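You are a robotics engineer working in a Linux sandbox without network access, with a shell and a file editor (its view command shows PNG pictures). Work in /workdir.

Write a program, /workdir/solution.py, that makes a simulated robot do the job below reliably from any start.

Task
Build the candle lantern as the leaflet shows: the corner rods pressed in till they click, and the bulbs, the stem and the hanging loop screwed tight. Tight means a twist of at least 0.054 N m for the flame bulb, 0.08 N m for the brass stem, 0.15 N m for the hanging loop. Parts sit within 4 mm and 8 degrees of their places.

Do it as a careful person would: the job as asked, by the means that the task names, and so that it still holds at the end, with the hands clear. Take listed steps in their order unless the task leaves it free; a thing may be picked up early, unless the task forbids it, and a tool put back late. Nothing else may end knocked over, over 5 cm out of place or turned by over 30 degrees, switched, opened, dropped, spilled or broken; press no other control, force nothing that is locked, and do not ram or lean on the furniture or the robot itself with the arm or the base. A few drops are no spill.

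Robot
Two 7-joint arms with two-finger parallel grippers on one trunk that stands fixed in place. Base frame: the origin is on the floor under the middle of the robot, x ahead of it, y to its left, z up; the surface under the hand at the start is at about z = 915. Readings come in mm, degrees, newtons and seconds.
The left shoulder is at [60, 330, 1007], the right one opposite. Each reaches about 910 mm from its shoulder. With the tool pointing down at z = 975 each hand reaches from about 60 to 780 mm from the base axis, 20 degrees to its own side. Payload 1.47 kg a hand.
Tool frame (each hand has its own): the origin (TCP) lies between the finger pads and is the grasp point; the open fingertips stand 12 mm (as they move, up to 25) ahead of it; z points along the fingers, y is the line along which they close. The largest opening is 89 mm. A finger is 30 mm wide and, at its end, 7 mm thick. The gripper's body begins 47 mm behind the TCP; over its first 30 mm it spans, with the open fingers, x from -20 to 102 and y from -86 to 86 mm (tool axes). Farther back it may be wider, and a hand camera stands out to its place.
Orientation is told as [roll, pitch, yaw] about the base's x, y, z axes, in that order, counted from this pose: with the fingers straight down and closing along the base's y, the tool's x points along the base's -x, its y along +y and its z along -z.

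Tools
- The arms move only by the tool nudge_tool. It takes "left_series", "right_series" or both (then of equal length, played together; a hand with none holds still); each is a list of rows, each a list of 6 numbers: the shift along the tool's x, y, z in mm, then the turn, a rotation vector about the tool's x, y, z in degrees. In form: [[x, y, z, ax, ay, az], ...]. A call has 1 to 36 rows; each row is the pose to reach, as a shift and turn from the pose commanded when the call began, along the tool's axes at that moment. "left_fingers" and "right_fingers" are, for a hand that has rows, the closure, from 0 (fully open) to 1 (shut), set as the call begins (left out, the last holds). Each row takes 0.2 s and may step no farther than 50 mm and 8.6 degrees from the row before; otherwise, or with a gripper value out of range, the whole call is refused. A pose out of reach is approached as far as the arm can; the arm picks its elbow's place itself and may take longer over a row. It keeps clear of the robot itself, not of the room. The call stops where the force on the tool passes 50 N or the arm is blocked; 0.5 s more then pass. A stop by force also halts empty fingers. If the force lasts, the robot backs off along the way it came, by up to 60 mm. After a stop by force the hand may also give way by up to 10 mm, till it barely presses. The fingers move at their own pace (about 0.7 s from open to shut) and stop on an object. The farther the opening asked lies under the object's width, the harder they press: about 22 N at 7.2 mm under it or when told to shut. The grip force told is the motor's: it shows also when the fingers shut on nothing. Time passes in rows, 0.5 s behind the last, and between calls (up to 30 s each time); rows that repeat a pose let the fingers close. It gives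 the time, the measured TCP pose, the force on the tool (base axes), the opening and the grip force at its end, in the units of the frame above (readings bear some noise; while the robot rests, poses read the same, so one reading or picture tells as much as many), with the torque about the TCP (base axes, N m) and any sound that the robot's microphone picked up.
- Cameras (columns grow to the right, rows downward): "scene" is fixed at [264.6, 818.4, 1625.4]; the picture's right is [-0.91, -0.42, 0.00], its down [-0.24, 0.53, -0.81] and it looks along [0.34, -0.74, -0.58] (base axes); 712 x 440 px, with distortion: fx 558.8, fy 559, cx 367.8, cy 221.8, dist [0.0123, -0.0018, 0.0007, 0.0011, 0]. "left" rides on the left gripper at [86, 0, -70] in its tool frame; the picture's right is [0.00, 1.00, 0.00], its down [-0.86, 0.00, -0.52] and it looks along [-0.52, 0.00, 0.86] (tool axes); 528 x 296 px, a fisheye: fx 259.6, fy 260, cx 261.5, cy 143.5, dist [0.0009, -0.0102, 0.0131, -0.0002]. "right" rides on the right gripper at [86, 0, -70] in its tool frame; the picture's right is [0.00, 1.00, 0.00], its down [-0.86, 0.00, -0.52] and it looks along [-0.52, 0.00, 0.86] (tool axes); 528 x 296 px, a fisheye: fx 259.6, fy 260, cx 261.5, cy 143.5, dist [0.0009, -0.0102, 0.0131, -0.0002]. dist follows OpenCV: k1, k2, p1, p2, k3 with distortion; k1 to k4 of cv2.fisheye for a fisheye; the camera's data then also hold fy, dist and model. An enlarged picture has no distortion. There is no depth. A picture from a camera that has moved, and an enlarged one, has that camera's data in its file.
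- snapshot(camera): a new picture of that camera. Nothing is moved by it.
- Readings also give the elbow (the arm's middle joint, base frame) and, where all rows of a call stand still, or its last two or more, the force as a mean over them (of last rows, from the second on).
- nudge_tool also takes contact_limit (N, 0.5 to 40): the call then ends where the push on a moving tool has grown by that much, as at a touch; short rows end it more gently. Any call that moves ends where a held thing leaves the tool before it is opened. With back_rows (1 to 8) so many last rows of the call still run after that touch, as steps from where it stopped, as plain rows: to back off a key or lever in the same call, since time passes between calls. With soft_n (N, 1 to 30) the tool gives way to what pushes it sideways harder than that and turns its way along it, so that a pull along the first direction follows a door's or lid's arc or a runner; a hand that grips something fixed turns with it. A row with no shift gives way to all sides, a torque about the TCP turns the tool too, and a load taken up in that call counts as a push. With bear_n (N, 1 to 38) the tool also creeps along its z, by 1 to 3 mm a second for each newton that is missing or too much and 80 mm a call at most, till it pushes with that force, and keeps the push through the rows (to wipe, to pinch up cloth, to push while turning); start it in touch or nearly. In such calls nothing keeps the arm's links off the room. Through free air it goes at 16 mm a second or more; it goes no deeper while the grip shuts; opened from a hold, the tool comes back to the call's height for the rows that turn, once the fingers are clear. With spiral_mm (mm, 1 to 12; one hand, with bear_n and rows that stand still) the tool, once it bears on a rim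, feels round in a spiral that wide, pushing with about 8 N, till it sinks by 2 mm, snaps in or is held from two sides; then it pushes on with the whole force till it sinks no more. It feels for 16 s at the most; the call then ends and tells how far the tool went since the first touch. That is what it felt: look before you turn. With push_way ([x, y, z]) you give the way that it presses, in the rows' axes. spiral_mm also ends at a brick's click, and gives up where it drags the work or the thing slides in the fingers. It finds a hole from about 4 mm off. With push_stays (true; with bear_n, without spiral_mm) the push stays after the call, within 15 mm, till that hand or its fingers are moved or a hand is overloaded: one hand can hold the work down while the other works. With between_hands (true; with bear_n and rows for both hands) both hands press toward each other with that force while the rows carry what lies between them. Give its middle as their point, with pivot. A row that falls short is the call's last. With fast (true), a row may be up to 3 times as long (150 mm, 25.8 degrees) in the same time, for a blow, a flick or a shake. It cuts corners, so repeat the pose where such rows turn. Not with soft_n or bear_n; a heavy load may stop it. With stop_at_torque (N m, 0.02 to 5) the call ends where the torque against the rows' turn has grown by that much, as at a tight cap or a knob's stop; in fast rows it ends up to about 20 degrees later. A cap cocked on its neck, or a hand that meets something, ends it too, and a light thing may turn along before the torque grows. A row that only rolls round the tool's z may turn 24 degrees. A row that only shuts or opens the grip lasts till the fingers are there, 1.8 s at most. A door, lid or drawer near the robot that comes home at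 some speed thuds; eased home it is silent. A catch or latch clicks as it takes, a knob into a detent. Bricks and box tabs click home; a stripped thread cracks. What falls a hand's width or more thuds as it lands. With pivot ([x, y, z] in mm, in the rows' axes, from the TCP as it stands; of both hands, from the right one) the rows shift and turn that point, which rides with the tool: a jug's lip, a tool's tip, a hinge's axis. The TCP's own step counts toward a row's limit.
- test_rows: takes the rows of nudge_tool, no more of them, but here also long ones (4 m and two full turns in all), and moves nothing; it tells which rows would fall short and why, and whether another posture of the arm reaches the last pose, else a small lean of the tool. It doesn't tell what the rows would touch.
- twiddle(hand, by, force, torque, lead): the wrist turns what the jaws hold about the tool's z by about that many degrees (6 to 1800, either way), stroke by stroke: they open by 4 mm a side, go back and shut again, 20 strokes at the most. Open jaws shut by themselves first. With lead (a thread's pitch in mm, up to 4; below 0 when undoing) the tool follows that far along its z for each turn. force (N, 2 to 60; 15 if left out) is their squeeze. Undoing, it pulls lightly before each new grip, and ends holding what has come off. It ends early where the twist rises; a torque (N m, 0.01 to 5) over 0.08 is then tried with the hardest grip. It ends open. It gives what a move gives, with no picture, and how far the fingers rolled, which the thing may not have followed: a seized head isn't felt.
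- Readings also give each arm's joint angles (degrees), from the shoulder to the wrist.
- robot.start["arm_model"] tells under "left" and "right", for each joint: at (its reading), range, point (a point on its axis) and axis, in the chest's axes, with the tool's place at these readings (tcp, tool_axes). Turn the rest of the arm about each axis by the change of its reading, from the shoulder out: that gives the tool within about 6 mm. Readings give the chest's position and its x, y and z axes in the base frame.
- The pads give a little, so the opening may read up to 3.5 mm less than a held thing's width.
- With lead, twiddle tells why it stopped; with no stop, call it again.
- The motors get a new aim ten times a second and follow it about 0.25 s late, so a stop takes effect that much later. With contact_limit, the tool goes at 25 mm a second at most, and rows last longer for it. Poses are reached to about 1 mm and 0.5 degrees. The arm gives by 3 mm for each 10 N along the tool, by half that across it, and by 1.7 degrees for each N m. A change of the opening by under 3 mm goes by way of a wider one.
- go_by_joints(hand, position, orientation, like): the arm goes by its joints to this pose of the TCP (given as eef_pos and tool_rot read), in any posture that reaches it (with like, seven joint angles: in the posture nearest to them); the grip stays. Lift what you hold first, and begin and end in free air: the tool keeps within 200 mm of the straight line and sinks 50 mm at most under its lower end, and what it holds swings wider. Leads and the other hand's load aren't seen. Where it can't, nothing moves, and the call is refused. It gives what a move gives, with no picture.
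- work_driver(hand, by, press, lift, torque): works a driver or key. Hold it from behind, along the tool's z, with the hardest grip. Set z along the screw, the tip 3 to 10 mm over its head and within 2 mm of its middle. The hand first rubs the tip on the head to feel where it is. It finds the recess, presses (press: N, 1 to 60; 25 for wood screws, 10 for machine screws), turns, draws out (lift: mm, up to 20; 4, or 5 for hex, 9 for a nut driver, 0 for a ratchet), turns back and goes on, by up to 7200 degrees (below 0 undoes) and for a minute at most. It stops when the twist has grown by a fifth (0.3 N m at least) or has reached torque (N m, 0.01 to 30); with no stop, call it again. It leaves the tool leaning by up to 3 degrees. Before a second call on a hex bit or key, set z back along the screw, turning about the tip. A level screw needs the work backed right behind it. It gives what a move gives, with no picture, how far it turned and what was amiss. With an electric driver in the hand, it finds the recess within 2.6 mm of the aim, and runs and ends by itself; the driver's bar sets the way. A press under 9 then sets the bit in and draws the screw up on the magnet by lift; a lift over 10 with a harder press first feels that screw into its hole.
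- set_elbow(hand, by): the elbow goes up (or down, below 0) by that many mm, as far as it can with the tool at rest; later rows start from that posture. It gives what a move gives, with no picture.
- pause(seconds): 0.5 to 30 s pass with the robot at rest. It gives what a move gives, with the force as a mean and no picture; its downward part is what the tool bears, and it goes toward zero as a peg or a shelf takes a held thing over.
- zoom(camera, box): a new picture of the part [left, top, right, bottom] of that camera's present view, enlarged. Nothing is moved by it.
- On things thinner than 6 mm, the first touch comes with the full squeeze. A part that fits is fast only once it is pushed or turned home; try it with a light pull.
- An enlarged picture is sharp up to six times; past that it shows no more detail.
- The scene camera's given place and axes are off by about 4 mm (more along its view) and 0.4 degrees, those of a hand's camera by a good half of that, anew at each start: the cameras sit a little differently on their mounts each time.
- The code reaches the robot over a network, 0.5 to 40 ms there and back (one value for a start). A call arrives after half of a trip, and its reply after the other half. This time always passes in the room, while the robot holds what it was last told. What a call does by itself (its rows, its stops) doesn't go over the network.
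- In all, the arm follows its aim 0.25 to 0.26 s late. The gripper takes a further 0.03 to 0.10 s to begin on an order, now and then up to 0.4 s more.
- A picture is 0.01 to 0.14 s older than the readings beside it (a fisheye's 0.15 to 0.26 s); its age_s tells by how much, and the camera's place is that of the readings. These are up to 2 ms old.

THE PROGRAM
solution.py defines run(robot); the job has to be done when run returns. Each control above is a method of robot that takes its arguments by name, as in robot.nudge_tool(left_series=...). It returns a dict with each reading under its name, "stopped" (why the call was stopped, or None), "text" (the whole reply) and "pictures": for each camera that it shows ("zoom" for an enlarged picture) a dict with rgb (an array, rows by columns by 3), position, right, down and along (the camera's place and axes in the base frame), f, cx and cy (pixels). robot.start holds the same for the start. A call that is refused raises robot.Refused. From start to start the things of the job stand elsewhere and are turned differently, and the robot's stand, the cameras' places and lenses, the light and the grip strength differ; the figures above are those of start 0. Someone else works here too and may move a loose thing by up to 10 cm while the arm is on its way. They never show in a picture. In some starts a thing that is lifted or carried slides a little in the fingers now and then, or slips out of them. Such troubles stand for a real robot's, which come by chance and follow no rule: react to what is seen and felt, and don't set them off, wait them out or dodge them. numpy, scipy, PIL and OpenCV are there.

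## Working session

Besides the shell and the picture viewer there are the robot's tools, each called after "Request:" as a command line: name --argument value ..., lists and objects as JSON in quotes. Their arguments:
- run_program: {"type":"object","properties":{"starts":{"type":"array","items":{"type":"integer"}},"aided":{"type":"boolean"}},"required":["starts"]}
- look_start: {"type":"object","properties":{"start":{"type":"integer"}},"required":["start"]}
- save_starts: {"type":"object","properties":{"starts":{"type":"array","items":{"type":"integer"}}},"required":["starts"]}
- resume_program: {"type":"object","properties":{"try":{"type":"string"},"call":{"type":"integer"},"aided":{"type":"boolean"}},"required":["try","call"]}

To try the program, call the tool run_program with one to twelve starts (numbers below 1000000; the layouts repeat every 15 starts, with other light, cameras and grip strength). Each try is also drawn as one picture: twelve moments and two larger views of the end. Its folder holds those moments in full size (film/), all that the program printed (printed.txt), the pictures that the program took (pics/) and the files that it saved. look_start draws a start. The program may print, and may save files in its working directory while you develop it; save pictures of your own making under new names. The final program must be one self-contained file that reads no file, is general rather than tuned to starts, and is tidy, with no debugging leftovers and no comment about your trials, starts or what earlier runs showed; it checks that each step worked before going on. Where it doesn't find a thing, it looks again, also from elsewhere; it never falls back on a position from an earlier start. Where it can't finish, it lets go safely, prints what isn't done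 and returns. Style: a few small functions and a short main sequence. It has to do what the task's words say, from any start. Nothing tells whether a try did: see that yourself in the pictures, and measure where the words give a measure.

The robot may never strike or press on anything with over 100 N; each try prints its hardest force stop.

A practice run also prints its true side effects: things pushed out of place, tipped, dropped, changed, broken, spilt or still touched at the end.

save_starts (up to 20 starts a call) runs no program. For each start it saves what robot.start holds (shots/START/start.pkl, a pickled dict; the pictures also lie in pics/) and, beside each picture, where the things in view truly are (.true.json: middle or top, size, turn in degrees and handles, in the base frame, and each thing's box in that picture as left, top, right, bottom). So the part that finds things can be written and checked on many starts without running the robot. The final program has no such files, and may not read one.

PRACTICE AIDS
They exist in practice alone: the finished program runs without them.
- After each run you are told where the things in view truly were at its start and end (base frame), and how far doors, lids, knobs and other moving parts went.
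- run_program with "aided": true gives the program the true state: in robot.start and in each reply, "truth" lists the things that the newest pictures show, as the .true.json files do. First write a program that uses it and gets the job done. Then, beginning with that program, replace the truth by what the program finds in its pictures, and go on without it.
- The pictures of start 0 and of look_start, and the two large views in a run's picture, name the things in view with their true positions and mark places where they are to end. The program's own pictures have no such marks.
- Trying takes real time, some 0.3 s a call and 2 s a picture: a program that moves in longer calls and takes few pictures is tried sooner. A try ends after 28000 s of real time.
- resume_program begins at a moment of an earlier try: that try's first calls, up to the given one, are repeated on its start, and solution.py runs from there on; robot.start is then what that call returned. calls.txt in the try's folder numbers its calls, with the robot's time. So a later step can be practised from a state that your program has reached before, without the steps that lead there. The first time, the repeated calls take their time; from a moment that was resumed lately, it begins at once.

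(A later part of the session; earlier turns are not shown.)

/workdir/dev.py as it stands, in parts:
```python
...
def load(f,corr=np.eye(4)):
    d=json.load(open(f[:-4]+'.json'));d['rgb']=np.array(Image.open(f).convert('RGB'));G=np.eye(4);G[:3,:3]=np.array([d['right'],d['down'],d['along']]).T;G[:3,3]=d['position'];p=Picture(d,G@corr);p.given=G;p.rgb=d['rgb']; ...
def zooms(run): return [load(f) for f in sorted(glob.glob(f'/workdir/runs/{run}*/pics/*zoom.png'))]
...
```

```bash
cd /workdir && grep -n "def wind" -A32 src_020/i_steps.py; ls runs | tail -20; grep -E "stroke|twist|tight loop" runs/024_start55/log.txt | cut -c1-220 | head -60
```

```text
57:def wind(hand, thread):
58-    """Screws a flat part in by half turns, the fingers opening wide between them; gives the angle turned, and whether it ended tight."""
59-    turned, tight = 0.0, False
60-    for _ in range(18):
61-        hand.grip(0)
62-        if hand.opening < 3:
63-            break
64-        winding = hand.bearings(hand.pose)[2]
65-        stroke = [hand.aim @ spin(z=angle) for angle in np.linspace(0, winding + 80, int((winding + 80) / 5) + 2)[1:]]
66-        stop = hand.follow(stroke, bear_n=3, stop_at_torque=0.1)
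67-        log("stroke", stop and stop[:60], round(turned), hand.pose, hand.read("ft_force"), hand.read("moment"))  #DBG
68-        tight = bool(stop) and cinch(hand, thread.gets)
69-        turned += winding - hand.bearings(hand.pose)[2]
70-        if tight:
71-            break
72-        if hand.bearings(hand.pose)[2] < -60:
73-            hand.grip(50)
74-            hand.follow([hand.aim @ spin(z=-angle) for angle in (*range(20, 181, 20), 180)])
75-    hand.grip(50)
76-    return turned, tight
77-
78-
79-def tighten(bench, thing, thread, progress):
80-    """Screws a part that stands in its thread tight. `progress` lists the angles that it has been turned by."""
81-    hand = come_over(bench, thing, thread.height, 50 if thing.shape is LOOP else GRASPS[thing.shape].width + 16)
82-    turned, tight = (wind if thing.shape is LOOP else twiddle)(hand, thread)
83-    progress.append(turned)
84-    thing.seat = thing.seat @ spin(z=-turned)
85-    log("tight", thing.shape.name, tight, progress)  #DBG
86-    if tight and sum(progress) < 0.5 * thread.angle and thing.shape is not LOOP:
87-        hand.act("twiddle", by=-sum(progress) - 30, force=15, torque=2 * thread.gets, lead=-360 * thread.sink / thread.angle)
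88-        progress.clear()
89-        raise Trouble(f"the {thing.shape.name} jammed in its thread")
021_start3
021_start45
021_start46
021_start47
021_start48
021_start49
021_start50
021_start51
021_start52
022_start0
022_start1
023_start5
024_start53
024_start54
024_start55
024_start56
024_start57
024_start58
024_start59
024_start60
222 417s    ! twiddle fingers rolled: 884.0 | strokes: 8 | stopped: the twist at the wrist rose to the torque asked for
245 502s    ! twiddle fingers rolled: 912.0 | strokes: 7 | stopped: the twist at the wrist rose to the torque asked for
272 606s    ! twiddle fingers rolled: 901.0 | strokes: 8 | stopped: the twist at the wrist rose to the torque asked for
300 702s    ! twiddle fingers rolled: 908.0 | strokes: 7 | stopped: the twist at the wrist rose to the torque asked for
413 914s    ! twiddle fingers rolled: 1060.0 | strokes: 7
414 956s    ! twiddle fingers rolled: 402.0 | strokes: 5 | stopped: the twist at the wrist rose to the torque asked for
474 1030s stroke stopped in row 3 (left hand): the torque grew by the amount  0 <389.4,157.7,283.3 y-1.4 l179.8> [-0.1 0.1 0.8] [0.03 -0.04 -0.01]
482 1038s   twist -0.02 <389.4,157.7,283.3 y-1.4 l179.8> 6.3 [-0.6 0.2 -0.3]
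491 1048s   twist -0.01 <389.3,157.8,283.2 y-21.3 l179.8> 6.3 [-0.6 0.3 -0.1]
500 1057s   twist -0.01 <389.2,157.9,283.2 y-41.2 l179.7> 6.3 [-0.4 -0.2 0.5]
509 1066s   twist 0.01 <389.7,158.0,283.2 y-61.5 l179.8> 6.3 [-0.5 -0.2 -0.2]
518 1076s   twist -0 <389.7,157.8,283.3 y-81.5 l179.9> 6.3 [-1 0.3 -0.4]
527 1086s   twist -0.01 <389.8,157.9,283.3 y-101.3 l179.9> 6.3 [0 0.9 -0.7]
536 1095s   twist 0.01 <389.9,158.0,283.3 y-121.3 l179.8> 6.3 [-0.1 0.1 0.2]
545 1105s   twist -0.03 <389.5,157.6,283.4 y-141.6 l180.0> 6.3 [-0.7 0.8 -0.8]
554 1115s   twist -0 <389.7,157.6,283.4 y-161.2 l179.9> 6.3 [-0.2 0 -0.4]
558 1128s stroke None 160 <389.5,157.4,282.5 y-107.7 l179.6> [-1.3 -2.5 2.6] [0.01 -0.01 0]
562 1135s stroke stopped in row 2 (left hand): the torque grew by the amount  286 <390.3,158.5,281.3 y72.3 l179.8> [-0.5 -0.1 0] [0.04 -0.01 -0.03]
570 1143s   twist 0.01 <390.3,158.5,281.3 y72.3 l179.9> 6.7 [-0.4 -0.6 -0.1]
579 1152s   twist 0.02 <390.3,158.3,281.2 y52.7 l179.8> 6.7 [-0.3 -0.4 0.3]
588 1162s   twist -0.01 <390.3,158.2,281.2 y32.6 l179.7> 6.7 [1.9 -2.4 0]
597 1171s   twist 0.03 <390.4,158.5,281.2 y12.5 l179.7> 6.7 [1.9 -3.8 -0.6]
606 1180s   twist 0.01 <390.4,157.9,281.2 y-7.7 l179.8> 6.7 [1.9 -2.6 0.5]
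615 1190s   twist 0.01 <390.2,157.7,280.8 y-27.8 l179.7> 6.7 [1.9 -1.9 -0.6]
624 1199s   twist 0.02 <389.9,157.6,280.8 y-47.7 l179.7> 6.7 [3.7 -3.9 -0.1]
633 1208s   twist 0.02 <390.0,157.4,280.7 y-67.6 l179.9> 6.7 [1.3 -3 0.5]
642 1218s   twist 0.01 <389.5,157.3,280.9 y-87.8 l179.9> 6.7 [-0.2 -2 -0.3]
651 1227s   twist 0.01 <389.3,157.5,280.9 y-107.6 l179.9> 6.7 [0.4 -2.5 -1.2]
660 1237s   twist 0.02 <389.0,157.7,280.8 y-127.7 l179.8> 6.7 [-1 -2.7 1.1]
669 1246s   twist 0.02 <389.1,157.8,280.8 y-147.4 l179.8> 6.7 [-3.1 -2 -0.9]
678 1255s   twist 0.01 <389.0,158.0,280.5 y-167.8 l179.9> 6.7 [-3.2 -0.9 -0.4]
682 1267s stroke None 527 <389.8,158.2,280.2 y-108.1 l180.0> [-1.2 2 2.9] [0.08 0.08 0.04]
686 1280s stroke None 648 <389.8,158.3,278.7 y-107.6 l180.0> [-0.4 -0.4 4.6] [0.05 0.09 0.02]
690 1293s stroke None 827 <389.5,158.2,276.5 y-107.5 l179.9> [0.1 0.7 3.1] [0.01 -0.01 0.02]
694 1299s stroke stopped in row 3 (left hand): the torque grew by the amount  1007 <389.4,158.3,276.0 y71.5 l179.9> [0.1 0.1 0.6] [0.03 -0.02 -0.01]
702 1308s   twist 0.01 <389.5,158.5,276.0 y71.4 l179.9> 6.2 [-0.6 0.3 0.5]
711 1317s   twist -0.01 <389.5,158.5,276.0 y51.4 l179.9> 6.2 [0.2 -0.3 2.2]
720 1326s   twist -0.02 <389.9,158.5,275.9 y31.5 l179.9> 6.2 [-2.5 -1.6 -0.5]
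729 1336s   twist -0.01 <389.8,158.4,275.9 y11.3 l179.9> 6.2 [0.2 0.5 0.1]
738 1345s   twist -0.01 <389.8,158.4,275.8 y-8.4 l179.9> 6.2 [-0.4 -0.2 -0.2]
747 1354s   twist -0.01 <389.6,158.2,275.8 y-28.6 l179.9> 6.2 [-0.1 -0.3 0.2]
756 1364s   twist -0.01 <389.5,158.2,275.7 y-48.7 l179.9> 6.2 [0.6 0.1 -0.3]
765 1373s   twist -0.02 <389.6,158.3,275.7 y-68.5 l179.9> 6.2 [0 -0.4 -0.6]
774 1382s   twist -0.01 <389.5,158.2,275.6 y-88.5 l179.9> 6.2 [0.6 -1.2 0.2]
783 1392s   twist 0 <389.7,158.3,275.5 y-108.6 l180.0> 6.2 [-0.7 0 -0.5]
792 1401s   twist -0.02 <389.6,158.2,275.5 y-128.6 l180.0> 6.2 [-0.8 -0.1 -0.1]
801 1411s   twist -0.02 <389.6,158.0,275.5 y-148.7 l180.0> 6.2 [0.2 0 0.5]
805 1422s stroke None 1229 <389.5,157.5,276.3 y-107.5 l179.9> [0.3 1.9 3] [0.05 0.02 0.02]
809 1429s stroke stopped in row 3 (left hand): the torque grew by the amount  1368 <389.8,158.4,275.4 y71.1 l180.0> [-0.2 0.1 0.5] [-0.02 0.01 -0.03]
817 1437s   twist 0.02 <389.9,158.5,275.5 y71.0 l180.0> 6.2 [-0.4 0.4 0.3]
826 1446s   twist -0 <389.9,158.3,275.4 y51.1 l179.9> 6.2 [-0.3 -0.8 -0.3]
835 1456s   twist -0.01 <389.8,158.0,275.1 y31.0 l179.9> 6.2 [-0.1 0 0.3]
844 1465s   twist 0.04 <389.9,158.2,275.0 y11.1 l179.8> 6.2 [1.7 -2.1 0]
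853 1475s   twist 0.06 <390.0,158.2,275.0 y-8.8 l179.6> 6.2 [1.5 -2 1]
862 1484s   twist 0.07 <389.9,158.0,275.0 y-29.0 l179.7> 6.2 [1.1 -3 2.6]
871 1493s   twist 0.07 <389.9,157.7,275.0 y-48.9 l179.8> 6.2 [-0.4 -0.5 0.9]
880 1503s   twist 0.15 <390.1,157.7,275.0 y-69.0 l179.9> 6.2 [-2.7 -0.8 -0.4]
889 1512s   twist 0.14 <389.9,157.6,275.0 y-81.0 l179.9> 6.2 [-2.7 -1 0.4]
898 1521s   twist 0.17 <389.7,157.5,275.0 y-94.5 l179.8> 6.2 [-0.5 0.5 -0.2]
907 1530s   twist 0.2 <389.7,157.5,275.0 y-102.2 l179.7> 6.2 [-3 -1.4 0.4]
```

```bash
cd /workdir && cat fs.py zst.py; cat dev.py | head -80; ls exp
```

```text
from dev import *
import resource
run=sys.argv[1];R=replay(run);ks=sorted(R)
pics=[pic_at(R,k) for k in ks[2:18]];print(pics[0].image.shape,[p.image.shape[:2] for p in pics])
for p in pics: del p.rgb
wide=[pic_at(R,k) for k in ks[18:20]]
class H:
    def __init__(s,p): s.p=p
    def view(s,*a): return s.p
class B:
    hands=[H(wide[1]),H(wide[0])]
    things=property(lambda s:s.fixtures+s.loose)
b=B();t=time.time();mem=lambda:print(round(time.time()-t),'s',resource.getrusage(0).ru_maxrss//1024,'MB',sum(v.nbytes for p in pics for v in p.cache.values())>>20)
mem();find_large_things(b,pics);mem()
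import dev;dev.inspect=lambda *a:False
print(len(find_small(b,SMALL_PARTS,pics,b.things)));mem()
import re,sys,numpy as np,glob
out={}
for f in sorted(glob.glob(f'runs/{sys.argv[1]}_start*/log.txt')):
    hz=None;last=None;side=None
    for l in open(f):
        w=l.split()
        if w[2]=='took': side=[x for x in w if x in('left','right')][0];name=w[3]
        if w[2]=='load': ld=[float(x) for x in re.search(r'\[(.*?)\]',l)[1].split()]
        if w[2]=='host': hz=float(re.search(r'<(.*?) ',l)[1].split(',')[2])-(31 if w[3]=='cross' else 0)
        if w[2] in('down','bear','spiral'): last=float(re.search(r'\[(.*?)\]',l)[1].split()[2]),hz
        if w[2]=='check' and last: out.setdefault(name,[]).append((last[0],last[0]+last[1],last[1],*ld,int(f.split('start')[1].split('/')[0]),side=='left'));last=None
np.set_printoptions(precision=2,suppress=True,linewidth=170)
for k,v in out.items():
    v=np.array(v);print(k,len(v),'short/abs/hostz',np.median(v[:,:3],0),v[:,:3].std(0),'load',np.median(v[:,3:9],0),1.48*np.median(abs(v[:,3:9]-np.median(v[:,3:9],0)),0))
    if k in('loop','stem','bulb'): print(v[:,[0,1,2,5,9,10]].T)
import glob,json,time,pickle,sys,os
def log(*a,**k):
    import dbg;print(" ".join(dbg.fmt(x) for x in a))
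for _f in sorted(glob.glob('/workdir/src/*.py')): exec(compile(open(_f).read(),_f,'exec'))
from PIL import Image
np.set_printoptions(precision=2,suppress=True,linewidth=170)
def load(f,corr=np.eye(4)):
    d=json.load(open(f[:-4]+'.json'));d['rgb']=np.array(Image.open(f).convert('RGB'));G=np.eye(4);G[:3,:3]=np.array([d['right'],d['down'],d['along']]).T;G[:3,3]=d['position'];p=Picture(d,G@corr);p.given=G;p.rgb=d['rgb'];p.name=f;return p
def zooms(run): return [load(f) for f in sorted(glob.glob(f'/workdir/runs/{run}*/pics/*zoom.png'))]
def overlay(pic,items,s=1.0,n=500,others=()):
    im=cv2.resize(getattr(pic,'rgb',pic.image.astype(np.uint8)),None,fx=s,fy=s,interpolation=cv2.INTER_CUBIC)
    for sh,po in items:
        P,_=sh.outline(po,pic.eye,n);P=P[pic.shows(P,others)]
        for u in (pic.project(P)+.5)*s-.5: cv2.circle(im,tuple((u*16).astype(int)),8,(0,255,0),-1,cv2.LINE_AA,4)
    return im
def sheet(ims,out='/workdir/v/a.png',cols=3):
    h=max(i.shape[0] for i in ims);w=max(i.shape[1] for i in ims)
    ims=[np.pad(i,((0,h-i.shape[0]),(0,w-i.shape[1]),(0,0))) for i in ims]
    while len(ims)%cols:ims.append(ims[0]*0)
    Image.fromarray(np.vstack([np.hstack(ims[i:i+cols]) for i in range(0,len(ims),cols)])).save(out)
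def side(pc,o,w,h,s):
    d=np.array(o[:2])-pc.eye[:2];d/=np.linalg.norm(d);e=np.array([d[1],-d[0],0])
    u,z=np.meshgrid(np.arange(-w*s,w*s)/s,np.arange(h[1]*s,h[0]*s,-1)/s)
    P=np.array([o[0],o[1],915])+u[...,None]*e+z[...,None]*[0,0,1]
    g=pc.project(P).astype(np.float32);im=cv2.remap(pc.rgb,g[...,0],g[...,1],cv2.INTER_CUBIC)
    st=5 if s>4 else 20
    for k in range(h[0],h[1]):
        if k%st==0: cv2.line(im,(0,int((h[1]-k)*s)),(im.shape[1],int((h[1]-k)*s)),(0,160,255),1);cv2.putText(im,str(k),(2,int((h[1]-k)*s)-2),0,.4,(255,0,0))
    for k in range(-w,w):
        if k%st==0: cv2.line(im,(int((k+w)*s),0),(int((k+w)*s),im.shape[0]),(0,160,255),1)
    return im
def ray(pc,u): return pc.pose[:3,:3]@np.append((np.asarray(u,float)-pc.centre)/pc.focal,1)
def onz(pc,u,z):
    d=ray(pc,u);return pc.eye+d*(z-pc.eye[2])/d[2]
def tri(obs):
    M=np.zeros((3,3));b=np.zeros(3)
    for pc,u in obs:
        d=unit(ray(pc,u));m=np.eye(3)-np.outer(d,d);M+=m;b+=m@pc.eye
    return np.linalg.solve(M,b)
def Z(run):
    f=open(f'/workdir/runs/{run}/zooms.pkl','rb');o=[]
    while 1:
        try:o.append(pickle.load(f))
        except EOFError:return o
SHAPES={s.name:s for s in (BASE,SPACER,CROSS,SLEEVE,BULB,ROD,STEM,TOP,ROSETTE,LOOP,ROD_RACK,BULB_RACK,LEAFLET)}
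def true_near(tr,name,p):
    c=[t for t in tr or [] if name.split()[-1] in t['name']]
    return min(c,key=lambda t:norm(np.array(t['centre'])-p)) if c else None
def replay(run):
    zs=Z(run);fs=sorted(glob.glob(f'/workdir/runs/{run}/pics/*zoom.png'),key=lambda f:int(os.path.basename(f).split('_')[0]))
    return {z[0]:(z,f) for z,f in zip([z for z in zs],fs)} if len(zs)==len(fs) else print('count',len(zs),len(fs))
def pic_at(R,n):
    z,f=R[n];p=load(f);p.z=z
    if isinstance(z[4],tuple):
        p.tool=inv(z[4][0])@z[2];p.pose=p.tool@old_cam(R,z[1])
    else: p.tool=z[2];p.pose=z[2]@z[4]
    p.blockers=[(gripper(round(z[3])),p.tool)];return p
_C={}
def old_cam(R,side):
    z,f=next(R[k] for k in sorted(R) if R[k][0][1]==side)
    if f not in _C:
        p=load(f,);p.pose=CAMERA
        s=snap(Fingertips,[np.eye(4)],p,np.eye(3),7.7,.7);s,sh=fit(Fingertips,s,[p],(3,3,3,.1,.1,.1),spans=(1.6,1,.7,.5));assert sh>.85
        _C[f]=inv(s)@CAMERA
    return _C[f]
def calls(run):
    import ast;o={}
    for l in open(f'/workdir/runs/{run}/trace.txt'):
        n=int(l.split()[0]);g=lambda k:np.array(ast.literal_eval(re.search(' '+k+r'=(\[.*?\])',l)[1]))
        P=frame(g('p'));P[:3,:3]=Rotation.from_euler('xyz',g('r'),degrees=True).as_matrix()*(-1,1,-1)
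        o[n]=dict(pose=P,F=g('F'),M=g('M'),line=l,name=l.split()[2],side=l.split()[3])
    return o
small.py
```

```bash
cd /workdir && for r in 021_start45 021_start47 021_start50 022_start0; do echo == $r; grep -E " stroke |  twist |tight loop" runs/$r/log.txt | sed 's/stopped in row/STOP/; s/(.*amount//' | cut -c1-150 | head -24; done
```

```text
== 021_start45
== 021_start47
== 021_start50
== 022_start0grep: runs/021_start45/log.txt: No such file or directory
grep: runs/021_start47/log.txt: No such file or directory
grep: runs/021_start50/log.txt: No such file or directory
grep: runs/022_start0/log.txt: No such file or directory
```

```bash
cd /workdir && for r in $(grep -l "tight loop" runs/*/log.txt); do echo == $r; grep -E " stroke |tight loop" $r | sed 's/stopped in row/STOP/; s/(.*amount//' | cut -c1-130 | head -14; done | head -150
```

```text
== runs/020_start45/log.txt
573 1166s stroke None 0 <534.8,125.2,281.3 y-103.2 l179.9> [0.7 0.4 2.7] [0.01 0.02 0.01]
577 1180s stroke None 49 <534.7,125.3,279.4 y-103.4 l179.9> [1.5 1 1.8] [0.04 -0.13 0.03]
582 1193s stroke None 228 <535.4,125.6,277.1 y-103.4 l179.9> [-3.1 3.9 4] [0.04 0.09 0.02]
587 1207s stroke None 408 <536.0,125.6,276.7 y-103.5 l180.0> [-3.4 7.5 3.6] [0.13 0.17 0]
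591 1221s stroke None 589 <536.4,126.2,276.3 y-103.2 l179.9> [-1.1 6.5 2.1] [0.02 0.15 0.02]
596 1236s stroke None 769 <537.3,126.1,276.1 y-103.1 l179.9> [-0.8 8.4 1.6] [0.23 0.17 0]
601 1250s stroke None 949 <537.7,125.7,275.6 y-103.7 l179.2> [-3.3 6.5 3.8] [-0.06 0.31 -0.02]
605 1263s stroke None 1130 <537.5,123.7,275.1 y-103.2 l179.3> [-5.6 2.9 1.8] [0.06 0.32 0.01]
610 1277s stroke STOP 11  1310 <536.1,123.8,274.5 y-62.9 l178.9> [-4.4 1.7 -0.5] [-0.1 -0.03 -0.06]
794 1458s stroke STOP 2   1489 <536.6,122.8,274.7 y76.5 l179.2> [0.8 0.2 0.4] [0 0.11 -0.12]
976 1637s stroke STOP 2   1529 <536.0,122.9,275.0 y33.7 l179.6> [1 0 1.2] [0.11 0.07 -0.21]
1129 1787s tight loop True [1563.1]
== runs/020_start46/log.txt
447 1029s stroke None 0 <391.1,134.2,283.0 y-110.6 l179.9> [-3.1 1.5 3.3] [0.02 0.05 0.02]
452 1043s stroke None 112 <391.5,135.2,280.9 y-110.7 l179.8> [-2.5 4.5 4.1] [0.06 0.09 0.02]
456 1056s stroke None 292 <391.8,136.0,278.5 y-110.4 l179.8> [-0.3 5.2 2] [-0.04 0.04 0.04]
460 1070s stroke None 472 <392.0,135.9,276.9 y-110.1 l179.8> [-2.3 5.7 4] [0 0.11 0.04]
465 1084s stroke None 652 <392.3,136.0,276.8 y-110.4 l179.9> [-4.1 6.6 3.6] [0.09 0.18 0.05]
469 1097s stroke None 832 <393.2,136.1,276.6 y-110.2 l179.9> [-3.5 6.7 2.5] [0.04 0.04 0.02]
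474 1112s stroke None 1012 <393.5,134.7,276.4 y-110.6 l179.8> [-4.2 6.7 2.4] [0.19 0.23 0]
478 1125s stroke None 1192 <394.3,135.2,276.3 y-110.5 l179.9> [-1.9 6.9 2.3] [0.14 0.22 0]
482 1135s stroke STOP 10  1372 <393.4,136.7,274.8 y26.4 l179.9> [-0.8 1.6 0] [0.01 0 -0.01]
664 1312s stroke STOP 2   1455 <393.8,138.2,275.1 y-14.9 l179.6> [0.1 2 0.3] [-0.07 0.01 -0.09]
846 1488s stroke STOP 2   1496 <394.8,139.9,274.7 y-56.2 l179.6> [0 0.6 0.3] [0 0.02 -0.19]
981 1620s tight loop True [1525.5]
== runs/020_start50/log.txt
466 1076s stroke None 0 <532.1,118.0,281.1 y-104.5 l179.9> [0.3 -0.4 3] [-0.15 0.06 0]
470 1089s stroke None 106 <532.5,118.6,280.9 y-104.2 l179.9> [-0.4 -0.4 2.3] [0 0.08 0.04]
475 1103s stroke None 286 <532.5,118.7,280.3 y-104.5 l179.8> [-0.6 2.5 2] [0.04 0.06 0.01]
479 1116s stroke None 466 <532.5,118.1,279.7 y-104.3 l179.9> [-3.1 1.7 2.3] [0.07 0.1 -0.02]
484 1130s stroke None 646 <532.8,118.6,279.1 y-104.2 l179.9> [-1.8 1.6 2.8] [-0.01 0.02 0.03]
489 1144s stroke None 826 <532.9,119.2,278.9 y-104.1 l179.9> [-4.6 4.6 3.3] [-0.03 0.08 0.01]
493 1157s stroke None 1007 <533.3,119.1,278.2 y-104.3 l179.9> [-5.3 3.7 4.7] [-0.02 0.12 -0.02]
498 1171s stroke None 1187 <534.4,118.9,278.4 y-104.3 l179.6> [-4.4 6.9 3.2] [-0.02 0.1 0.03]
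502 1183s stroke STOP 19  1367 <534.1,122.3,277.7 y-11.9 l179.4> [-3.5 5.6 -1.5] [-0.16 -0.08 -0.03]
684 1361s stroke STOP 2   1494 <536.2,123.0,277.3 y-53.9 l179.3> [-0.1 1 0.3] [-0.06 0.05 -0.17]
868 1544s stroke STOP 2   1536 <537.1,122.8,277.5 y86.3 l179.2> [0.4 0 -0.4] [0.01 0.06 -0.11]
985 1660s tight loop True [1560]
== runs/024_start54/log.txt
607 1250s stroke STOP 3  0 <480.9,-24.0,280.5 y-38.0 l179.9> [-1.2 -1.2 -0.9] [-0.01 0 -0.02]
646 1292s stroke STOP 3  61 <480.9,-22.9,280.1 y81.7 l179.9> [-0.4 -0.5 0.7] [0.01 -0.01 -0.03]
739 1391s stroke STOP 3  241 <481.1,-22.9,280.8 y81.0 l179.7> [-2.1 -0.7 1] [0.02 0 -0.01]
832 1488s stroke STOP 3  422 <481.2,-22.5,280.2 y80.1 l179.6> [-1.2 0 -0.2] [0.02 -0.05 -0.02]
925 1586s stroke STOP 3  603 <481.1,-22.8,280.1 y78.2 l179.7> [0.1 0.9 -0.3] [0 0.01 0]
1018 1686s stroke STOP 3  786 <481.3,-23.1,280.0 y78.0 l179.9> [-0.1 0.6 -0.4] [-0.01 0.02 0.01]
1111 1787s stroke None 966 <481.8,-23.7,279.1 y-44.2 l179.9> [-4 -0.4 0.5] [-0.04 0.01 0.04]
1115 1800s stroke STOP 34 (right hand): the torque grew by the amoun 1088 <479.7,-22.2,277.1 y-31.5 l179.9> [-1 -0.4 0.4] [-0.02 -
1154 1847s stroke None 1316 <481.3,-23.1,276.3 y-43.8 l179.9> [-2.6 0.6 2.2] [-0.06 0.04 0.12]
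1158 1853s stroke STOP 3  1449 <482.5,-24.9,275.0 y134.3 l179.9> [1.9 0.7 1.2] [-0.03 0.06 -0.08]
1248 1944s tight loop True [1554.1]
== runs/024_start55/log.txt
474 1030s stroke STOP 3   0 <389.4,157.7,283.3 y-1.4 l179.8> [-0.1 0.1 0.8] [0.03 -0.04 -0.01]
558 1128s stroke None 160 <389.5,157.4,282.5 y-107.7 l179.6> [-1.3 -2.5 2.6] [0.01 -0.01 0]
562 1135s stroke STOP 2   286 <390.3,158.5,281.3 y72.3 l179.8> [-0.5 -0.1 0] [0.04 -0.01 -0.03]
682 1267s stroke None 527 <389.8,158.2,280.2 y-108.1 l180.0> [-1.2 2 2.9] [0.08 0.08 0.04]
686 1280s stroke None 648 <389.8,158.3,278.7 y-107.6 l180.0> [-0.4 -0.4 4.6] [0.05 0.09 0.02]
690 1293s stroke None 827 <389.5,158.2,276.5 y-107.5 l179.9> [0.1 0.7 3.1] [0.01 -0.01 0.02]
694 1299s stroke STOP 3   1007 <389.4,158.3,276.0 y71.5 l179.9> [0.1 0.1 0.6] [0.03 -0.02 -0.01]
805 1422s stroke None 1229 <389.5,157.5,276.3 y-107.5 l179.9> [0.3 1.9 3] [0.05 0.02 0.02]
809 1429s stroke STOP 3   1368 <389.8,158.4,275.4 y71.1 l180.0> [-0.2 0.1 0.5] [-0.02 0.01 -0.03]
917 1540s tight loop True [1546]
== runs/024_start56/log.txt
478 993s stroke None 0 <455.0,132.6,282.2 y-106.3 l179.7> [-2.5 -2.5 1.4] [0.01 -0.02 0.03]
482 1000s stroke STOP 2   96 <456.1,136.2,280.0 y73.5 l179.6> [-1.9 0.1 -0.1] [0 0.02 -0.02]
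593 1115s stroke STOP 2   316 <459.0,137.5,280.0 y33.8 l179.6> [-0.4 0 -0.4] [0 -0.02 0.01]
686 1212s stroke STOP 3   496 <461.6,139.5,280.3 y34.0 l179.2> [0.6 1.2 1.1] [0.01 0.02 -0.04]
779 1309s stroke STOP 2   676 <463.8,140.9,280.1 y34.0 l179.1> [2.8 0.3 0.3] [0.02 0.01 0.02]
872 1414s stroke None 855 <462.1,137.6,281.9 y-105.1 l179.2> [7.8 7.2 4] [0.2 -0.22 -0.01]
876 1422s tight loop False [994.6]
887 1437s stroke None 0 <466.6,139.1,283.6 y-105.3 l179.6> [0.4 0.2 4.4] [0.04 0.09 0.02]
891 1444s stroke STOP 3   5 <467.0,139.6,281.0 y74.6 l179.9> [-0.8 0.3 0] [-0.03 -0.03 0.03]
1002 1559s stroke STOP 7 (left hand): the held thing left the tool;  225 <467.8,140.3,278.8 y14.0 l179.8> [1.4 0.6 -0.4] [0 -0.02 
1086 1648s stroke STOP 2   406 <466.9,139.6,278.5 y33.8 l179.8> [-1.1 0.6 -0.6] [-0.02 -0.01 -0.02]
1185 1747s tight loop True [994.6 542.1]
== runs/024_start57/log.txt
504 1044s stroke STOP 4   0 <514.4,94.3,281.8 y-22.6 l179.9> [-0.2 -0.9 0] [0.01 0.02 0.01]
579 1124s stroke STOP 4   150 <514.6,94.4,281.8 y5.2 l179.9> [0.6 -0.3 0.3] [-0.02 0 -0.01]
663 1212s stroke STOP 3   322 <514.9,94.7,281.8 y24.2 l179.6> [1 0.5 0.9] [0.04 -0.02 0]
756 1310s stroke STOP 4   504 <516.5,95.0,282.3 y16.1 l179.7> [0.9 0.4 0.8] [-0.02 -0.01 -0.06]
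849 1409s stroke STOP 4   692 <517.5,95.4,281.8 y7.4 l179.6> [3.5 -1.7 0.1] [-0.02 0.07 -0.02]
933 1498s stroke STOP 4   861 <517.9,96.7,281.5 y22.4 l179.4> [1 -0.3 -0.5] [-0.01 0.06 0.01]
1026 1596s stroke STOP 3   1045 <519.8,97.8,281.0 y20.7 l179.4> [3.3 -0.7 0.6] [0.01 0.16 -0.01]
1119 1694s stroke STOP 3   1227 <518.6,97.9,281.8 y20.3 l179.3> [1.5 0.5 0.6] [0.02 0.04 -0.01]
1212 1792s stroke STOP 4   1408 <517.9,97.5,281.7 y15.2 l179.4> [1.3 0.7 -0.7] [-0.02 0.01 -0.05]
1275 1857s tight loop True [1521.5]
== runs/024_start58/log.txt
632 1304s tight loop False [0]
642 1315s tight loop False [0 0]
652 1326s tight loop False [0 0 0]
660 1335s tight loop False [0 0 0 0]
671 1346s tight loop False [0 0 0 0 0]
682 1358s tight loop False [0 0 0 0 0 0]
== runs/024_start59/log.txt
462 976s stroke STOP 3   0 <485.7,30.3,284.0 y-2.7 l179.9> [0.2 0 0.8] [-0.01 0.02 -0.03]
546 1064s stroke STOP 5   161 <484.8,30.0,284.2 y8.6 l179.9> [0 0.3 -0.7] [0.02 0.01 0]
639 1166s stroke STOP 24  349 <485.5,30.0,283.4 y-107.6 l179.9> [0.8 0.7 1.3] [-0.01 0.02 0.04]
678 1211s stroke STOP 5   525 <486.0,30.0,283.4 y-0.4 l179.9> [0.9 0.8 0] [-0.05 -0.02 -0.01]
762 1305s stroke None 698 <485.8,30.6,283.3 y-115.4 l179.9> [0.4 -0.6 3.1] [-0.01 0 0.01]
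766 1317s stroke None 833 <485.8,30.4,280.8 y-115.4 l180.0> [0.1 0.6 2.5] [0.03 0.05 0.04]
770 1330s stroke None 1013 <486.0,30.6,279.1 y-115.3 l179.9> [0.3 2.3 2.7] [0.02 0 0.04]
774 1343s stroke None 1194 <485.8,30.5,276.9 y-115.2 l180.0> [0.5 0.3 3.3] [0.05 0.05 -0.01]
778 1356s stroke None 1374 <486.1,30.9,275.4 y-114.4 l179.9> [-0.2 1.8 1.9] [-0.03 0.06 0.43]
782 1362s stroke STOP 2   1553 <485.6,29.7,275.0 y64.7 l179.8> [1 0.7 0.5] [0.03 0 -0.13]
800 1380s tight loop True [1572.9]
== runs/024_start60/log.txt
520 1073s stroke STOP 4   0 <535.6,129.0,284.4 y-57.6 l179.9> [-0.8 -0.5 0.2] [-0.07 -0.01 0.01]
577 1134s stroke STOP 3   104 <534.9,129.6,284.3 y19.8 l179.8> [0.1 0.1 0.4] [0.02 -0.04 0.02]
670 1237s stroke None 287 <535.0,130.7,284.0 y-102.6 l179.6> [1.3 3 3.1] [0.05 0.13 0.03]
674 1252s stroke None 410 <534.5,129.7,281.9 y-102.4 l179.8> [3.8 1.2 3.2] [-0.15 0 0.03]
678 1259s stroke STOP 3   589 <534.4,128.8,280.2 y76.1 l179.8> [0.9 -0.7 -0.5] [-0.01 0.04 0]
789 1384s stroke None 810 <535.3,130.7,279.6 y-103.2 l179.8> [0.5 3 5.7] [-0.01 0.09 0.03]
793 1391s stroke STOP 3   949 <534.8,128.2,278.2 y77.0 l179.9> [0.1 0.7 0.3] [0.01 0.01 0.04]
904 1512s stroke None 1169 <535.1,130.4,277.8 y-102.5 l179.8> [1.3 0.1 3] [0 0.07 0.04]
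908 1519s stroke STOP 4   1309 <535.1,129.0,276.1 y69.3 l179.9> [0.3 -0.4 -0.5] [-0.02 -0.07 0]
1028 1647s stroke STOP 11  1541 <534.2,129.5,276.6 y-18.6 l180.0> [0.5 -0.4 1.1] [-0.06 0.02 -0.25]
1046 1666s tight loop True [1603.4]
```

```bash
cd /workdir && ls runs/024_start55 | grep -v "^o[0-9]" ; ls runs/024_start55/pics | head -8; cat runs/024_start55/printed.txt; cat exp/small.py; python3 - <<'E'
import pickle,glob
for f in sorted(glob.glob('runs/*/zooms.pkl')):
    h=open(f,'rb');n=0;t=0
    while 1:
        try:z=pickle.load(h)
        except EOFError:break
        n+=1;t+=bool(z[5])
    print(f,n,t)
E
```

```text
calls.txt
film
film.png
log.txt
pics
printed.txt
solution.py
trace.txt
zooms.pkl
000_left.json
000_left.png
000_right.json
000_right.png
000_scene.json
000_scene.png
001_zoom.json
001_zoom.png
The lantern is built.

def run(robot):
    import pickle
    bench=Bench(robot);h=bench.hands[0];rng=np.random.default_rng(1);D=[]
    base=[t for t in robot.start['truth'] if t['name'].endswith('base')][0]['centre']
    def go(tag,rows,**k):
        a=h.pose;bench.call("nudge_tool",left_series=[list(map(float,r)) for r in rows],**k)
        p=h.look(np.r_[base[:2],930],90)
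        D.append((tag,np.array(rows[-1],float),a,h.pose,p.given,h.read('joint angles')))
    h.slide(aimed((base[0],base[1],1040),-20))
    go('zero',[[0]*6])
    for i in range(25): go('small',[[*rng.normal(0,.7,3),0,0,0]])
    for i in range(6):
        go('up',[[*rng.normal(0,1,2),-8,0,0,0]])
        go('down',[[0,0,4,0,0,0],[0,0,8,0,0,0]],contact_limit=5)
    for i in range(4):
        go('up40',[[0,0,-20,0,0,0],[0,0,-40,0,0,0]])
        go('down40',[[0,0,5*k,0,0,0] for k in range(1,9)],contact_limit=5)
    pickle.dump((base,D),open('D.pkl','wb'))
runs/017_start11/zooms.pkl 25 25
runs/017_start12/zooms.pkl 25 25
runs/017_start2/zooms.pkl 27 27
runs/017_start5/zooms.pkl 35 35
runs/018_start11/zooms.pkl 39 39
runs/018_start12/zooms.pkl 51 51
runs/018_start17/zooms.pkl 35 35
runs/018_start19/zooms.pkl 47 47
runs/018_start2/zooms.pkl 51 51
runs/018_start26/zooms.pkl 51 51
runs/018_start4/zooms.pkl 51 51
runs/018_start5/zooms.pkl 39 39
runs/019_start0/zooms.pkl 65 65
runs/019_start11/zooms.pkl 67 67
runs/019_start12/zooms.pkl 67 67
runs/019_start2/zooms.pkl 71 71
runs/019_start3/zooms.pkl 71 71
runs/019_start4/zooms.pkl 67 67
runs/019_start5/zooms.pkl 67 67
runs/019_start9/zooms.pkl 77 77
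runs/020_start45/zooms.pkl 126 0
runs/020_start46/zooms.pkl 114 0
runs/020_start47/zooms.pkl 101 0
runs/020_start48/zooms.pkl 77 0
runs/020_start49/zooms.pkl 92 0
runs/020_start50/zooms.pkl 110 0
runs/020_start51/zooms.pkl 94 0
runs/020_start52/zooms.pkl 64 0
runs/023_start5/zooms.pkl 46 46
runs/024_start53/zooms.pkl 20 0
runs/024_start54/zooms.pkl 144 0
runs/024_start55/zooms.pkl 108 0
runs/024_start56/zooms.pkl 111 0
runs/024_start57/zooms.pkl 110 0
runs/024_start58/zooms.pkl 168 0
runs/024_start59/zooms.pkl 106 0
runs/024_start60/zooms.pkl 126 0
```

```bash
cd /workdir && cat loads.py; grep -E " host " runs/019_start0/log.txt | head -5; python3 - <<'E'
import pickle
h=open('runs/019_start0/zooms.pkl','rb')
for i in range(40): z=pickle.load(h)
print(z[0],z[1],z[3],type(z[4]),z[6],len(z)); print([ (t['name'],t.get('centre'),t.get('turn')) for t in z[5]]); print(z[5][0]); print([n for n,p in z[7]])
E
```

```text
from dev import *
def cases(runs):
    for run in runs:
        R=replay(run);ks=sorted(R)
        for l in open(f'runs/{run}/log.txt'):
            w=l.split()
            if w[2]=='load':
                c=int(w[0]);name,grip=R[c][0][6];sh=SHAPES[name];n=3 if sh in(ROD,STEM) else 2
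                yield run,c,sh,grip,[pic_at(R,k) for k in range(c-n+1,c+1)],l
RUNS=[f'020_start{n}' for n in range(45,53)]
if __name__=='__main__':
    out={}
    for run,c,sh,grip,pics,l in cases(RUNS):
        tool=pics[0].tool;axes=tool[:3,:3];held=tool@grip;waist=carry(held,(0,0,GRASPS[sh].waist));use=pics if sh in(ROD,STEM) else pics[:1]
        def rel(po): return np.r_[axes.T@(carry(po,(0,0,GRASPS[sh].waist))-waist),axes.T@twist(po@inv(held))[3:]]
        po,s=fit(sh,snap(sh,[held],pics[0],axes.T[::2],4,.5),use,(2,1,2,.7,1,.7),axes,waist)
        out.setdefault(sh.name,[]).append(np.r_[rel(po),s])
        if s<.7 and sh not in(CROSS,TOP): print(run,c,sh.name,rel(po),round(s,2))
    for k,v in out.items(): v=np.array(v);print(k,len(v),np.median(v,0),1.48*np.median(abs(v-np.median(v,0)),0))
112 234s host base <534.3,125.8,0.3 y35.9 l0.0> 0.79 [0.44 -0.81 -1.37 0.01 -0.03 0.15]
126 253s host base <533.8,126.4,-0.1 y35.7 l0.3> 0.74 [-0.05 0.74 -0.43 0.22 -0.08 -0.12]
141 273s host base <532.8,125.9,-0.9 y35.6 l0.2> 0.68 [-1.12 0.21 -0.78 -0.12 -0.03 -0.11]
158 300s host base <534.2,123.3,-0.7 y35.9 l0.2> 0.7 [-0.33 -2.91 0.23 0.03 -0.02 0.26]
176 322s host base <534.3,124.1,-0.3 y36.0 l0.4> 0.74 [0.51 0.54 0.32 0.19 0 0.06]
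126 left 25.9 <class 'numpy.ndarray'> ('cross', array([[ 9.99910618e-01,  4.87638524e-03, -1.24489637e-02,
         2.35092829e-02],
       [ 4.91795594e-03, -9.99982426e-01,  3.31086314e-03,
         1.75530016e-03],
       [-1.24325999e-02, -3.37179066e-03, -9.99917027e-01,
         4.31372957e+01],
       [ 0.00000000e+00,  0.00000000e+00,  0.00000000e+00,
         1.00000000e+00]])) 8
[('lantern base', [535.0, 125.0, 951.0], None), ('brass spacer', [536.0, 126.0, 935.0], None), ('candle arm cross', [535.0, 126.0, 1036.0], None), ('candle sleeve', [344.0, 124.0, 937.0], None), ('candle sleeve', [754.0, -149.0, 937.0], None), ('candle sleeve', [324.0, -123.0, 937.0], None), ('candle sleeve', [534.0, -293.0, 937.0], None), ('arched top frame', [440.0, 296.0, 945.0], None), ('brass rosette', [385.0, 61.0, 919.0], None), ('flame bulb', [389.0, 66.0, 934.0], None), ('corner rod', [596.0, -131.0, 1004.0], None), ('flame bulb', [491.0, -214.0, 944.0], None), ('corner rod', [601.0, -180.0, 1004.0], None), ('flame bulb', [413.0, -68.0, 944.0], None), ('corner rod', [606.0, -230.0, 1004.0], None), ('flame bulb', [469.0, 49.0, 944.0], None)]
{'name': 'lantern base', 'centre': [535.0, 125.0, 951.0], 'size': [152.0, 152.0, 71.0], 'yaw': 126.0, 'tilt': 0, 'foot_top_z': [915.0, 986.0]}
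['leaflet', 'far end of the table, with the kitchen things', 'rod rack', 'bulb rack', 'top frame', 'rod', 'rod', 'rod', 'rod', 'stem', 'sleeve', 'bulb', 'bulb', 'sleeve', 'sleeve', 'loop', 'sleeve', 'bulb', 'bulb', 'base', 'spacer']
```

```bash
cd /workdir && cat > pk.py <<'E'
import sys,glob,re
for f in sorted(glob.glob(f'runs/{sys.argv[1]}_start*/log.txt')):
    o=[];cur=None
    for l in open(f):
        w=l.split()
        if w[2]=='took': cur=[w[3][:4],0,0,0];o.append(cur)
        if cur and w[2]=='peck': cur[1]+=1
        if cur and w[2]=='spiral': cur[2]+=1
        if cur and w[2]=='load': cur[3]+=1
        if w[2]=='TROUBLE': o.append(['!!'+' '.join(w[3:])[:50],0,0,0])
    print(f.split('/')[1],' '.join(c[0]+(f'(p{c[1]})' if c[1] else '')+(f'(s{c[2]})' if c[2] else '')+(f'(l{c[3]})' if c[3]>1 else '') for c in o), w[1])
E
python3 pk.py 024; python3 pk.py 020; sed -n '/took loop/,/stroke/p' runs/024_start58/log.txt | cut -c1-200 | head -40
```

```text
024_start53  76s
024_start54 base rose spac cros slee slee slee slee bulb bulb bulb bulb rod rod rod rod(p4)(s1)(l2) stem !!the stem slipped out of the fingers !!the stem is not where it was stem top rose loop 1944s
024_start55 base rose spac cros slee slee slee slee bulb bulb bulb bulb rod rod rod rod stem top rose loop 1540s
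024_start56 rose loop spac cros slee slee slee slee bulb bulb bulb bulb rod rod rod rod stem top rose loop(p2) !!the loop did not come tight 1747s
024_start57 rose spac cros slee slee slee slee bulb bulb bulb(p6)(l2) bulb rod rod rod rod stem top rose loop 1857s
024_start58 base loop spac cros slee slee slee slee bulb bulb bulb bulb rod rod rod rod stem top rose loop !!the loop did not come tight !!the loop did not come tight !!the loop did not come tight !!the loop did not come tight !!the loop did not come tight !!the loop did not come tight 1358s
024_start59 base spac cros slee slee slee slee bulb bulb bulb bulb rod rod rod rod stem(p1) top rose loop 1380s
024_start60 base spac cros slee slee !!the left hand was stopped on its way: it fell shor slee slee bulb(p1) bulb bulb bulb rod rod rod rod stem top rose loop 1666s
020_start45 base spac cros slee slee slee slee bulb bulb bulb bulb rod rod rod rod stem top rose loop 1787s
020_start46 base rose spac cros slee slee slee slee bulb bulb bulb bulb rod rod rod rod stem top rose loop 1620s
020_start47 loop spac cros slee slee slee(s1) slee bulb bulb bulb bulb rod rod rod rod(s1) stem !!the stem did not go into its place !!the stem met something where it was to be put down !!the stem met something where it was to be put down !!the stem met something where it was to be put down !!the stem met something where it was to be put down !!the stem met something where it was to be put down !!the stem met something where it was to be put down !!the stem met something where it was to be put down !!the stem met something where it was to be put down !!the stem met something where it was to be put down !!the stem met something where it was to be put down !!the stem met something where it was to be put down 1010s
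020_start48 base loop spac cros slee slee slee !!no hand can take the sleeve to its place !!no hand can take the sleeve to its place !!no hand can take the sleeve to its place !!no hand can take the sleeve to its place !!no hand can take the sleeve to its place !!no hand can take the sleeve to its place 492s
020_start49 loop spac cros slee slee slee slee bulb bulb bulb bulb rod rod rod rod !!the rod did not go into its place !!the rod met something where it was to be put down !!the rod met something where it was to be put down !!the rod met something where it was to be put down !!the rod met something where it was to be put down !!the rod met something where it was to be put down !!the rod met something where it was to be put down !!the rod met something where it was to be put down !!the rod met something where it was to be put down !!the rod met something where it was to be put down !!the rod met something where it was to be put down !!the rod met something where it was to be put down 936s
020_start50 spac cros slee slee slee slee bulb bulb bulb bulb rod rod rod rod stem top rose loop 1660s
020_start51 base rose spac cros slee slee slee slee bulb bulb bulb !!no hand can take the bulb to its place !!no hand can take the bulb to its place !!no hand can take the bulb to its place !!no hand can take the bulb to its place !!no hand can take the bulb to its place !!no hand can take the bulb to its place 825s
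020_start52 base rose loop spac !!the spacer fell off the lantern !!no hand can take the spacer to its place !!no hand can take the spacer to its place !!no hand can take the spacer to its place spac !!the spacer did not go into its place spac !!the spacer did not go into its place 673s
72 143s took loop right 0 o 6.4 g 23.2 [-0.69 -0.47 46.6]
77 150s set down loop <350.6,-160.2,2.2 y26.7 l0.0> [-0.9 0.4 1.9]
80 152s locate loop <350.0,-161.0,-0.4 y28.4 l0.0> 0.86 [-0 -1.02]
80 152s room spacer 32.5 129.1
80 152s plan spacer 32.5 right 45 0 <360.5,23.4,0.0 y-0.7 l0.0>
83 157s locate spacer <361.5,22.7,-0.2 y-0.3 l0.0> 0.98 [1.03 -0.62]
85 160s  at grasp -0.9 [-0.2 -0.3 -0.1]
88 163s took spacer right 0 o 27.8 g 18.9 [0.78 -0.65 29.2]
92 169s load spacer [-0.03 -0.06 0.16 -0.3 0.07 0.01] 0.97
92 169s host base <485.0,33.7,-1.2 y-3.2 l0.3> 0.76 [-1.57 -1.32 -0.86 -0.12 0.31 0.19]
95 175s  down [1.32 0.48 1.18] [0.2 -0.5 -0.6]
98 177s check spacer [0.84 -0.42 -0.14 -0.14 0.19 -0.01] 0.98
98 177s room cross 28.7 263.9
98 177s plan cross 28.7 left 0 0 <617.4,262.0,0.0 y-41.1 l0.0>
102 186s locate cross <617.7,261.9,-0.2 y-40.9 l0.0> 0.86 [0.3 -0.1]
105 190s  at grasp -1.8 [-0.4 0.4 0.5]
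108 193s took cross left 0 o 26 g 20.3 [1.34 -0.4 42.7]
112 197s load cross [-0.09 0.02 0.16 -0.05 0.18 -0.01] 0.79
112 197s host base <486.0,35.0,-0.6 y-3.5 l0.4> 0.79 [0.98 1.34 0.58 -0.01 0.03 -0.29]
115 202s  down [0.09 -1.13 0.6] [0.4 3 1.9]
118 205s check cross [-0.42 0.11 0.67 0.2 -0.42 -0.15] 0.85
118 205s plan sleeve 30 right 0 0 <522.0,-360.8,0.0 y-6.2 l0.0>
122 215s locate sleeve <521.9,-360.5,0.1 y-8.7 l0.0> 0.95 [-0.05 0.35]
127 220s  at grasp 1.8 [-0.3 -0.1 0.2]
129 222s took sleeve right 0 o 21.7 g 19.2 [0.15 -0.63 46.5]
133 226s load sleeve [0.29 -0.04 -0.05 -0.23 0.17 0.02] 0.95
133 226s host cross <486.9,35.3,31.2 y-3.6 l0.1> 0.79 [0.65 0.33 0.83 0.12 -0.25 -0.05]
139 234s  down [0.71 -0.19 -0.09] [0 -0.1 0.2]
142 236s check sleeve [-0.78 0.14 -0.11 0.26 0.26 -0.37] 0.95
142 236s plan sleeve 29.9 right 15 0 <451.1,-352.4,0.0 y-0.4 l0.0>
144 241s locate sleeve <452.5,-352.6,0.7 y1.7 l0.0> 0.97 [1.37 -0.24]
146 244s  at grasp -1.1 [-0.5 0 -0.1]
148 246s took sleeve right 0 o 22.2 g 19 [-0.4 -0.38 44.8]
152 250s load sleeve [0.08 -0.07 0.42 -0.2 0.21 -0.02] 0.96
152 250s host cross <487.9,34.5,30.6 y-2.9 l0.2> 0.72 [1.09 -0.7 -0.62 0.07 -0.3 0.62]
157 257s  down [-0.45 -0.03 0.28] [-0.7 -0.6 1.9]
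160 259s check sleeve [-0.61 -0.19 -0.3 -0.27 0.12 0.01] 0.94
160 259s plan sleeve 29.8 right 330 0 <514.7,-142.2,0.0 y2.4 l0.0>
162 264s locate sleeve <515.8,-142.4,0.8 y0.5 l0.0> 0.99 [1.1 -0.23]
164 267s  at grasp -4.6 [-0.6 0.5 0.1]
```

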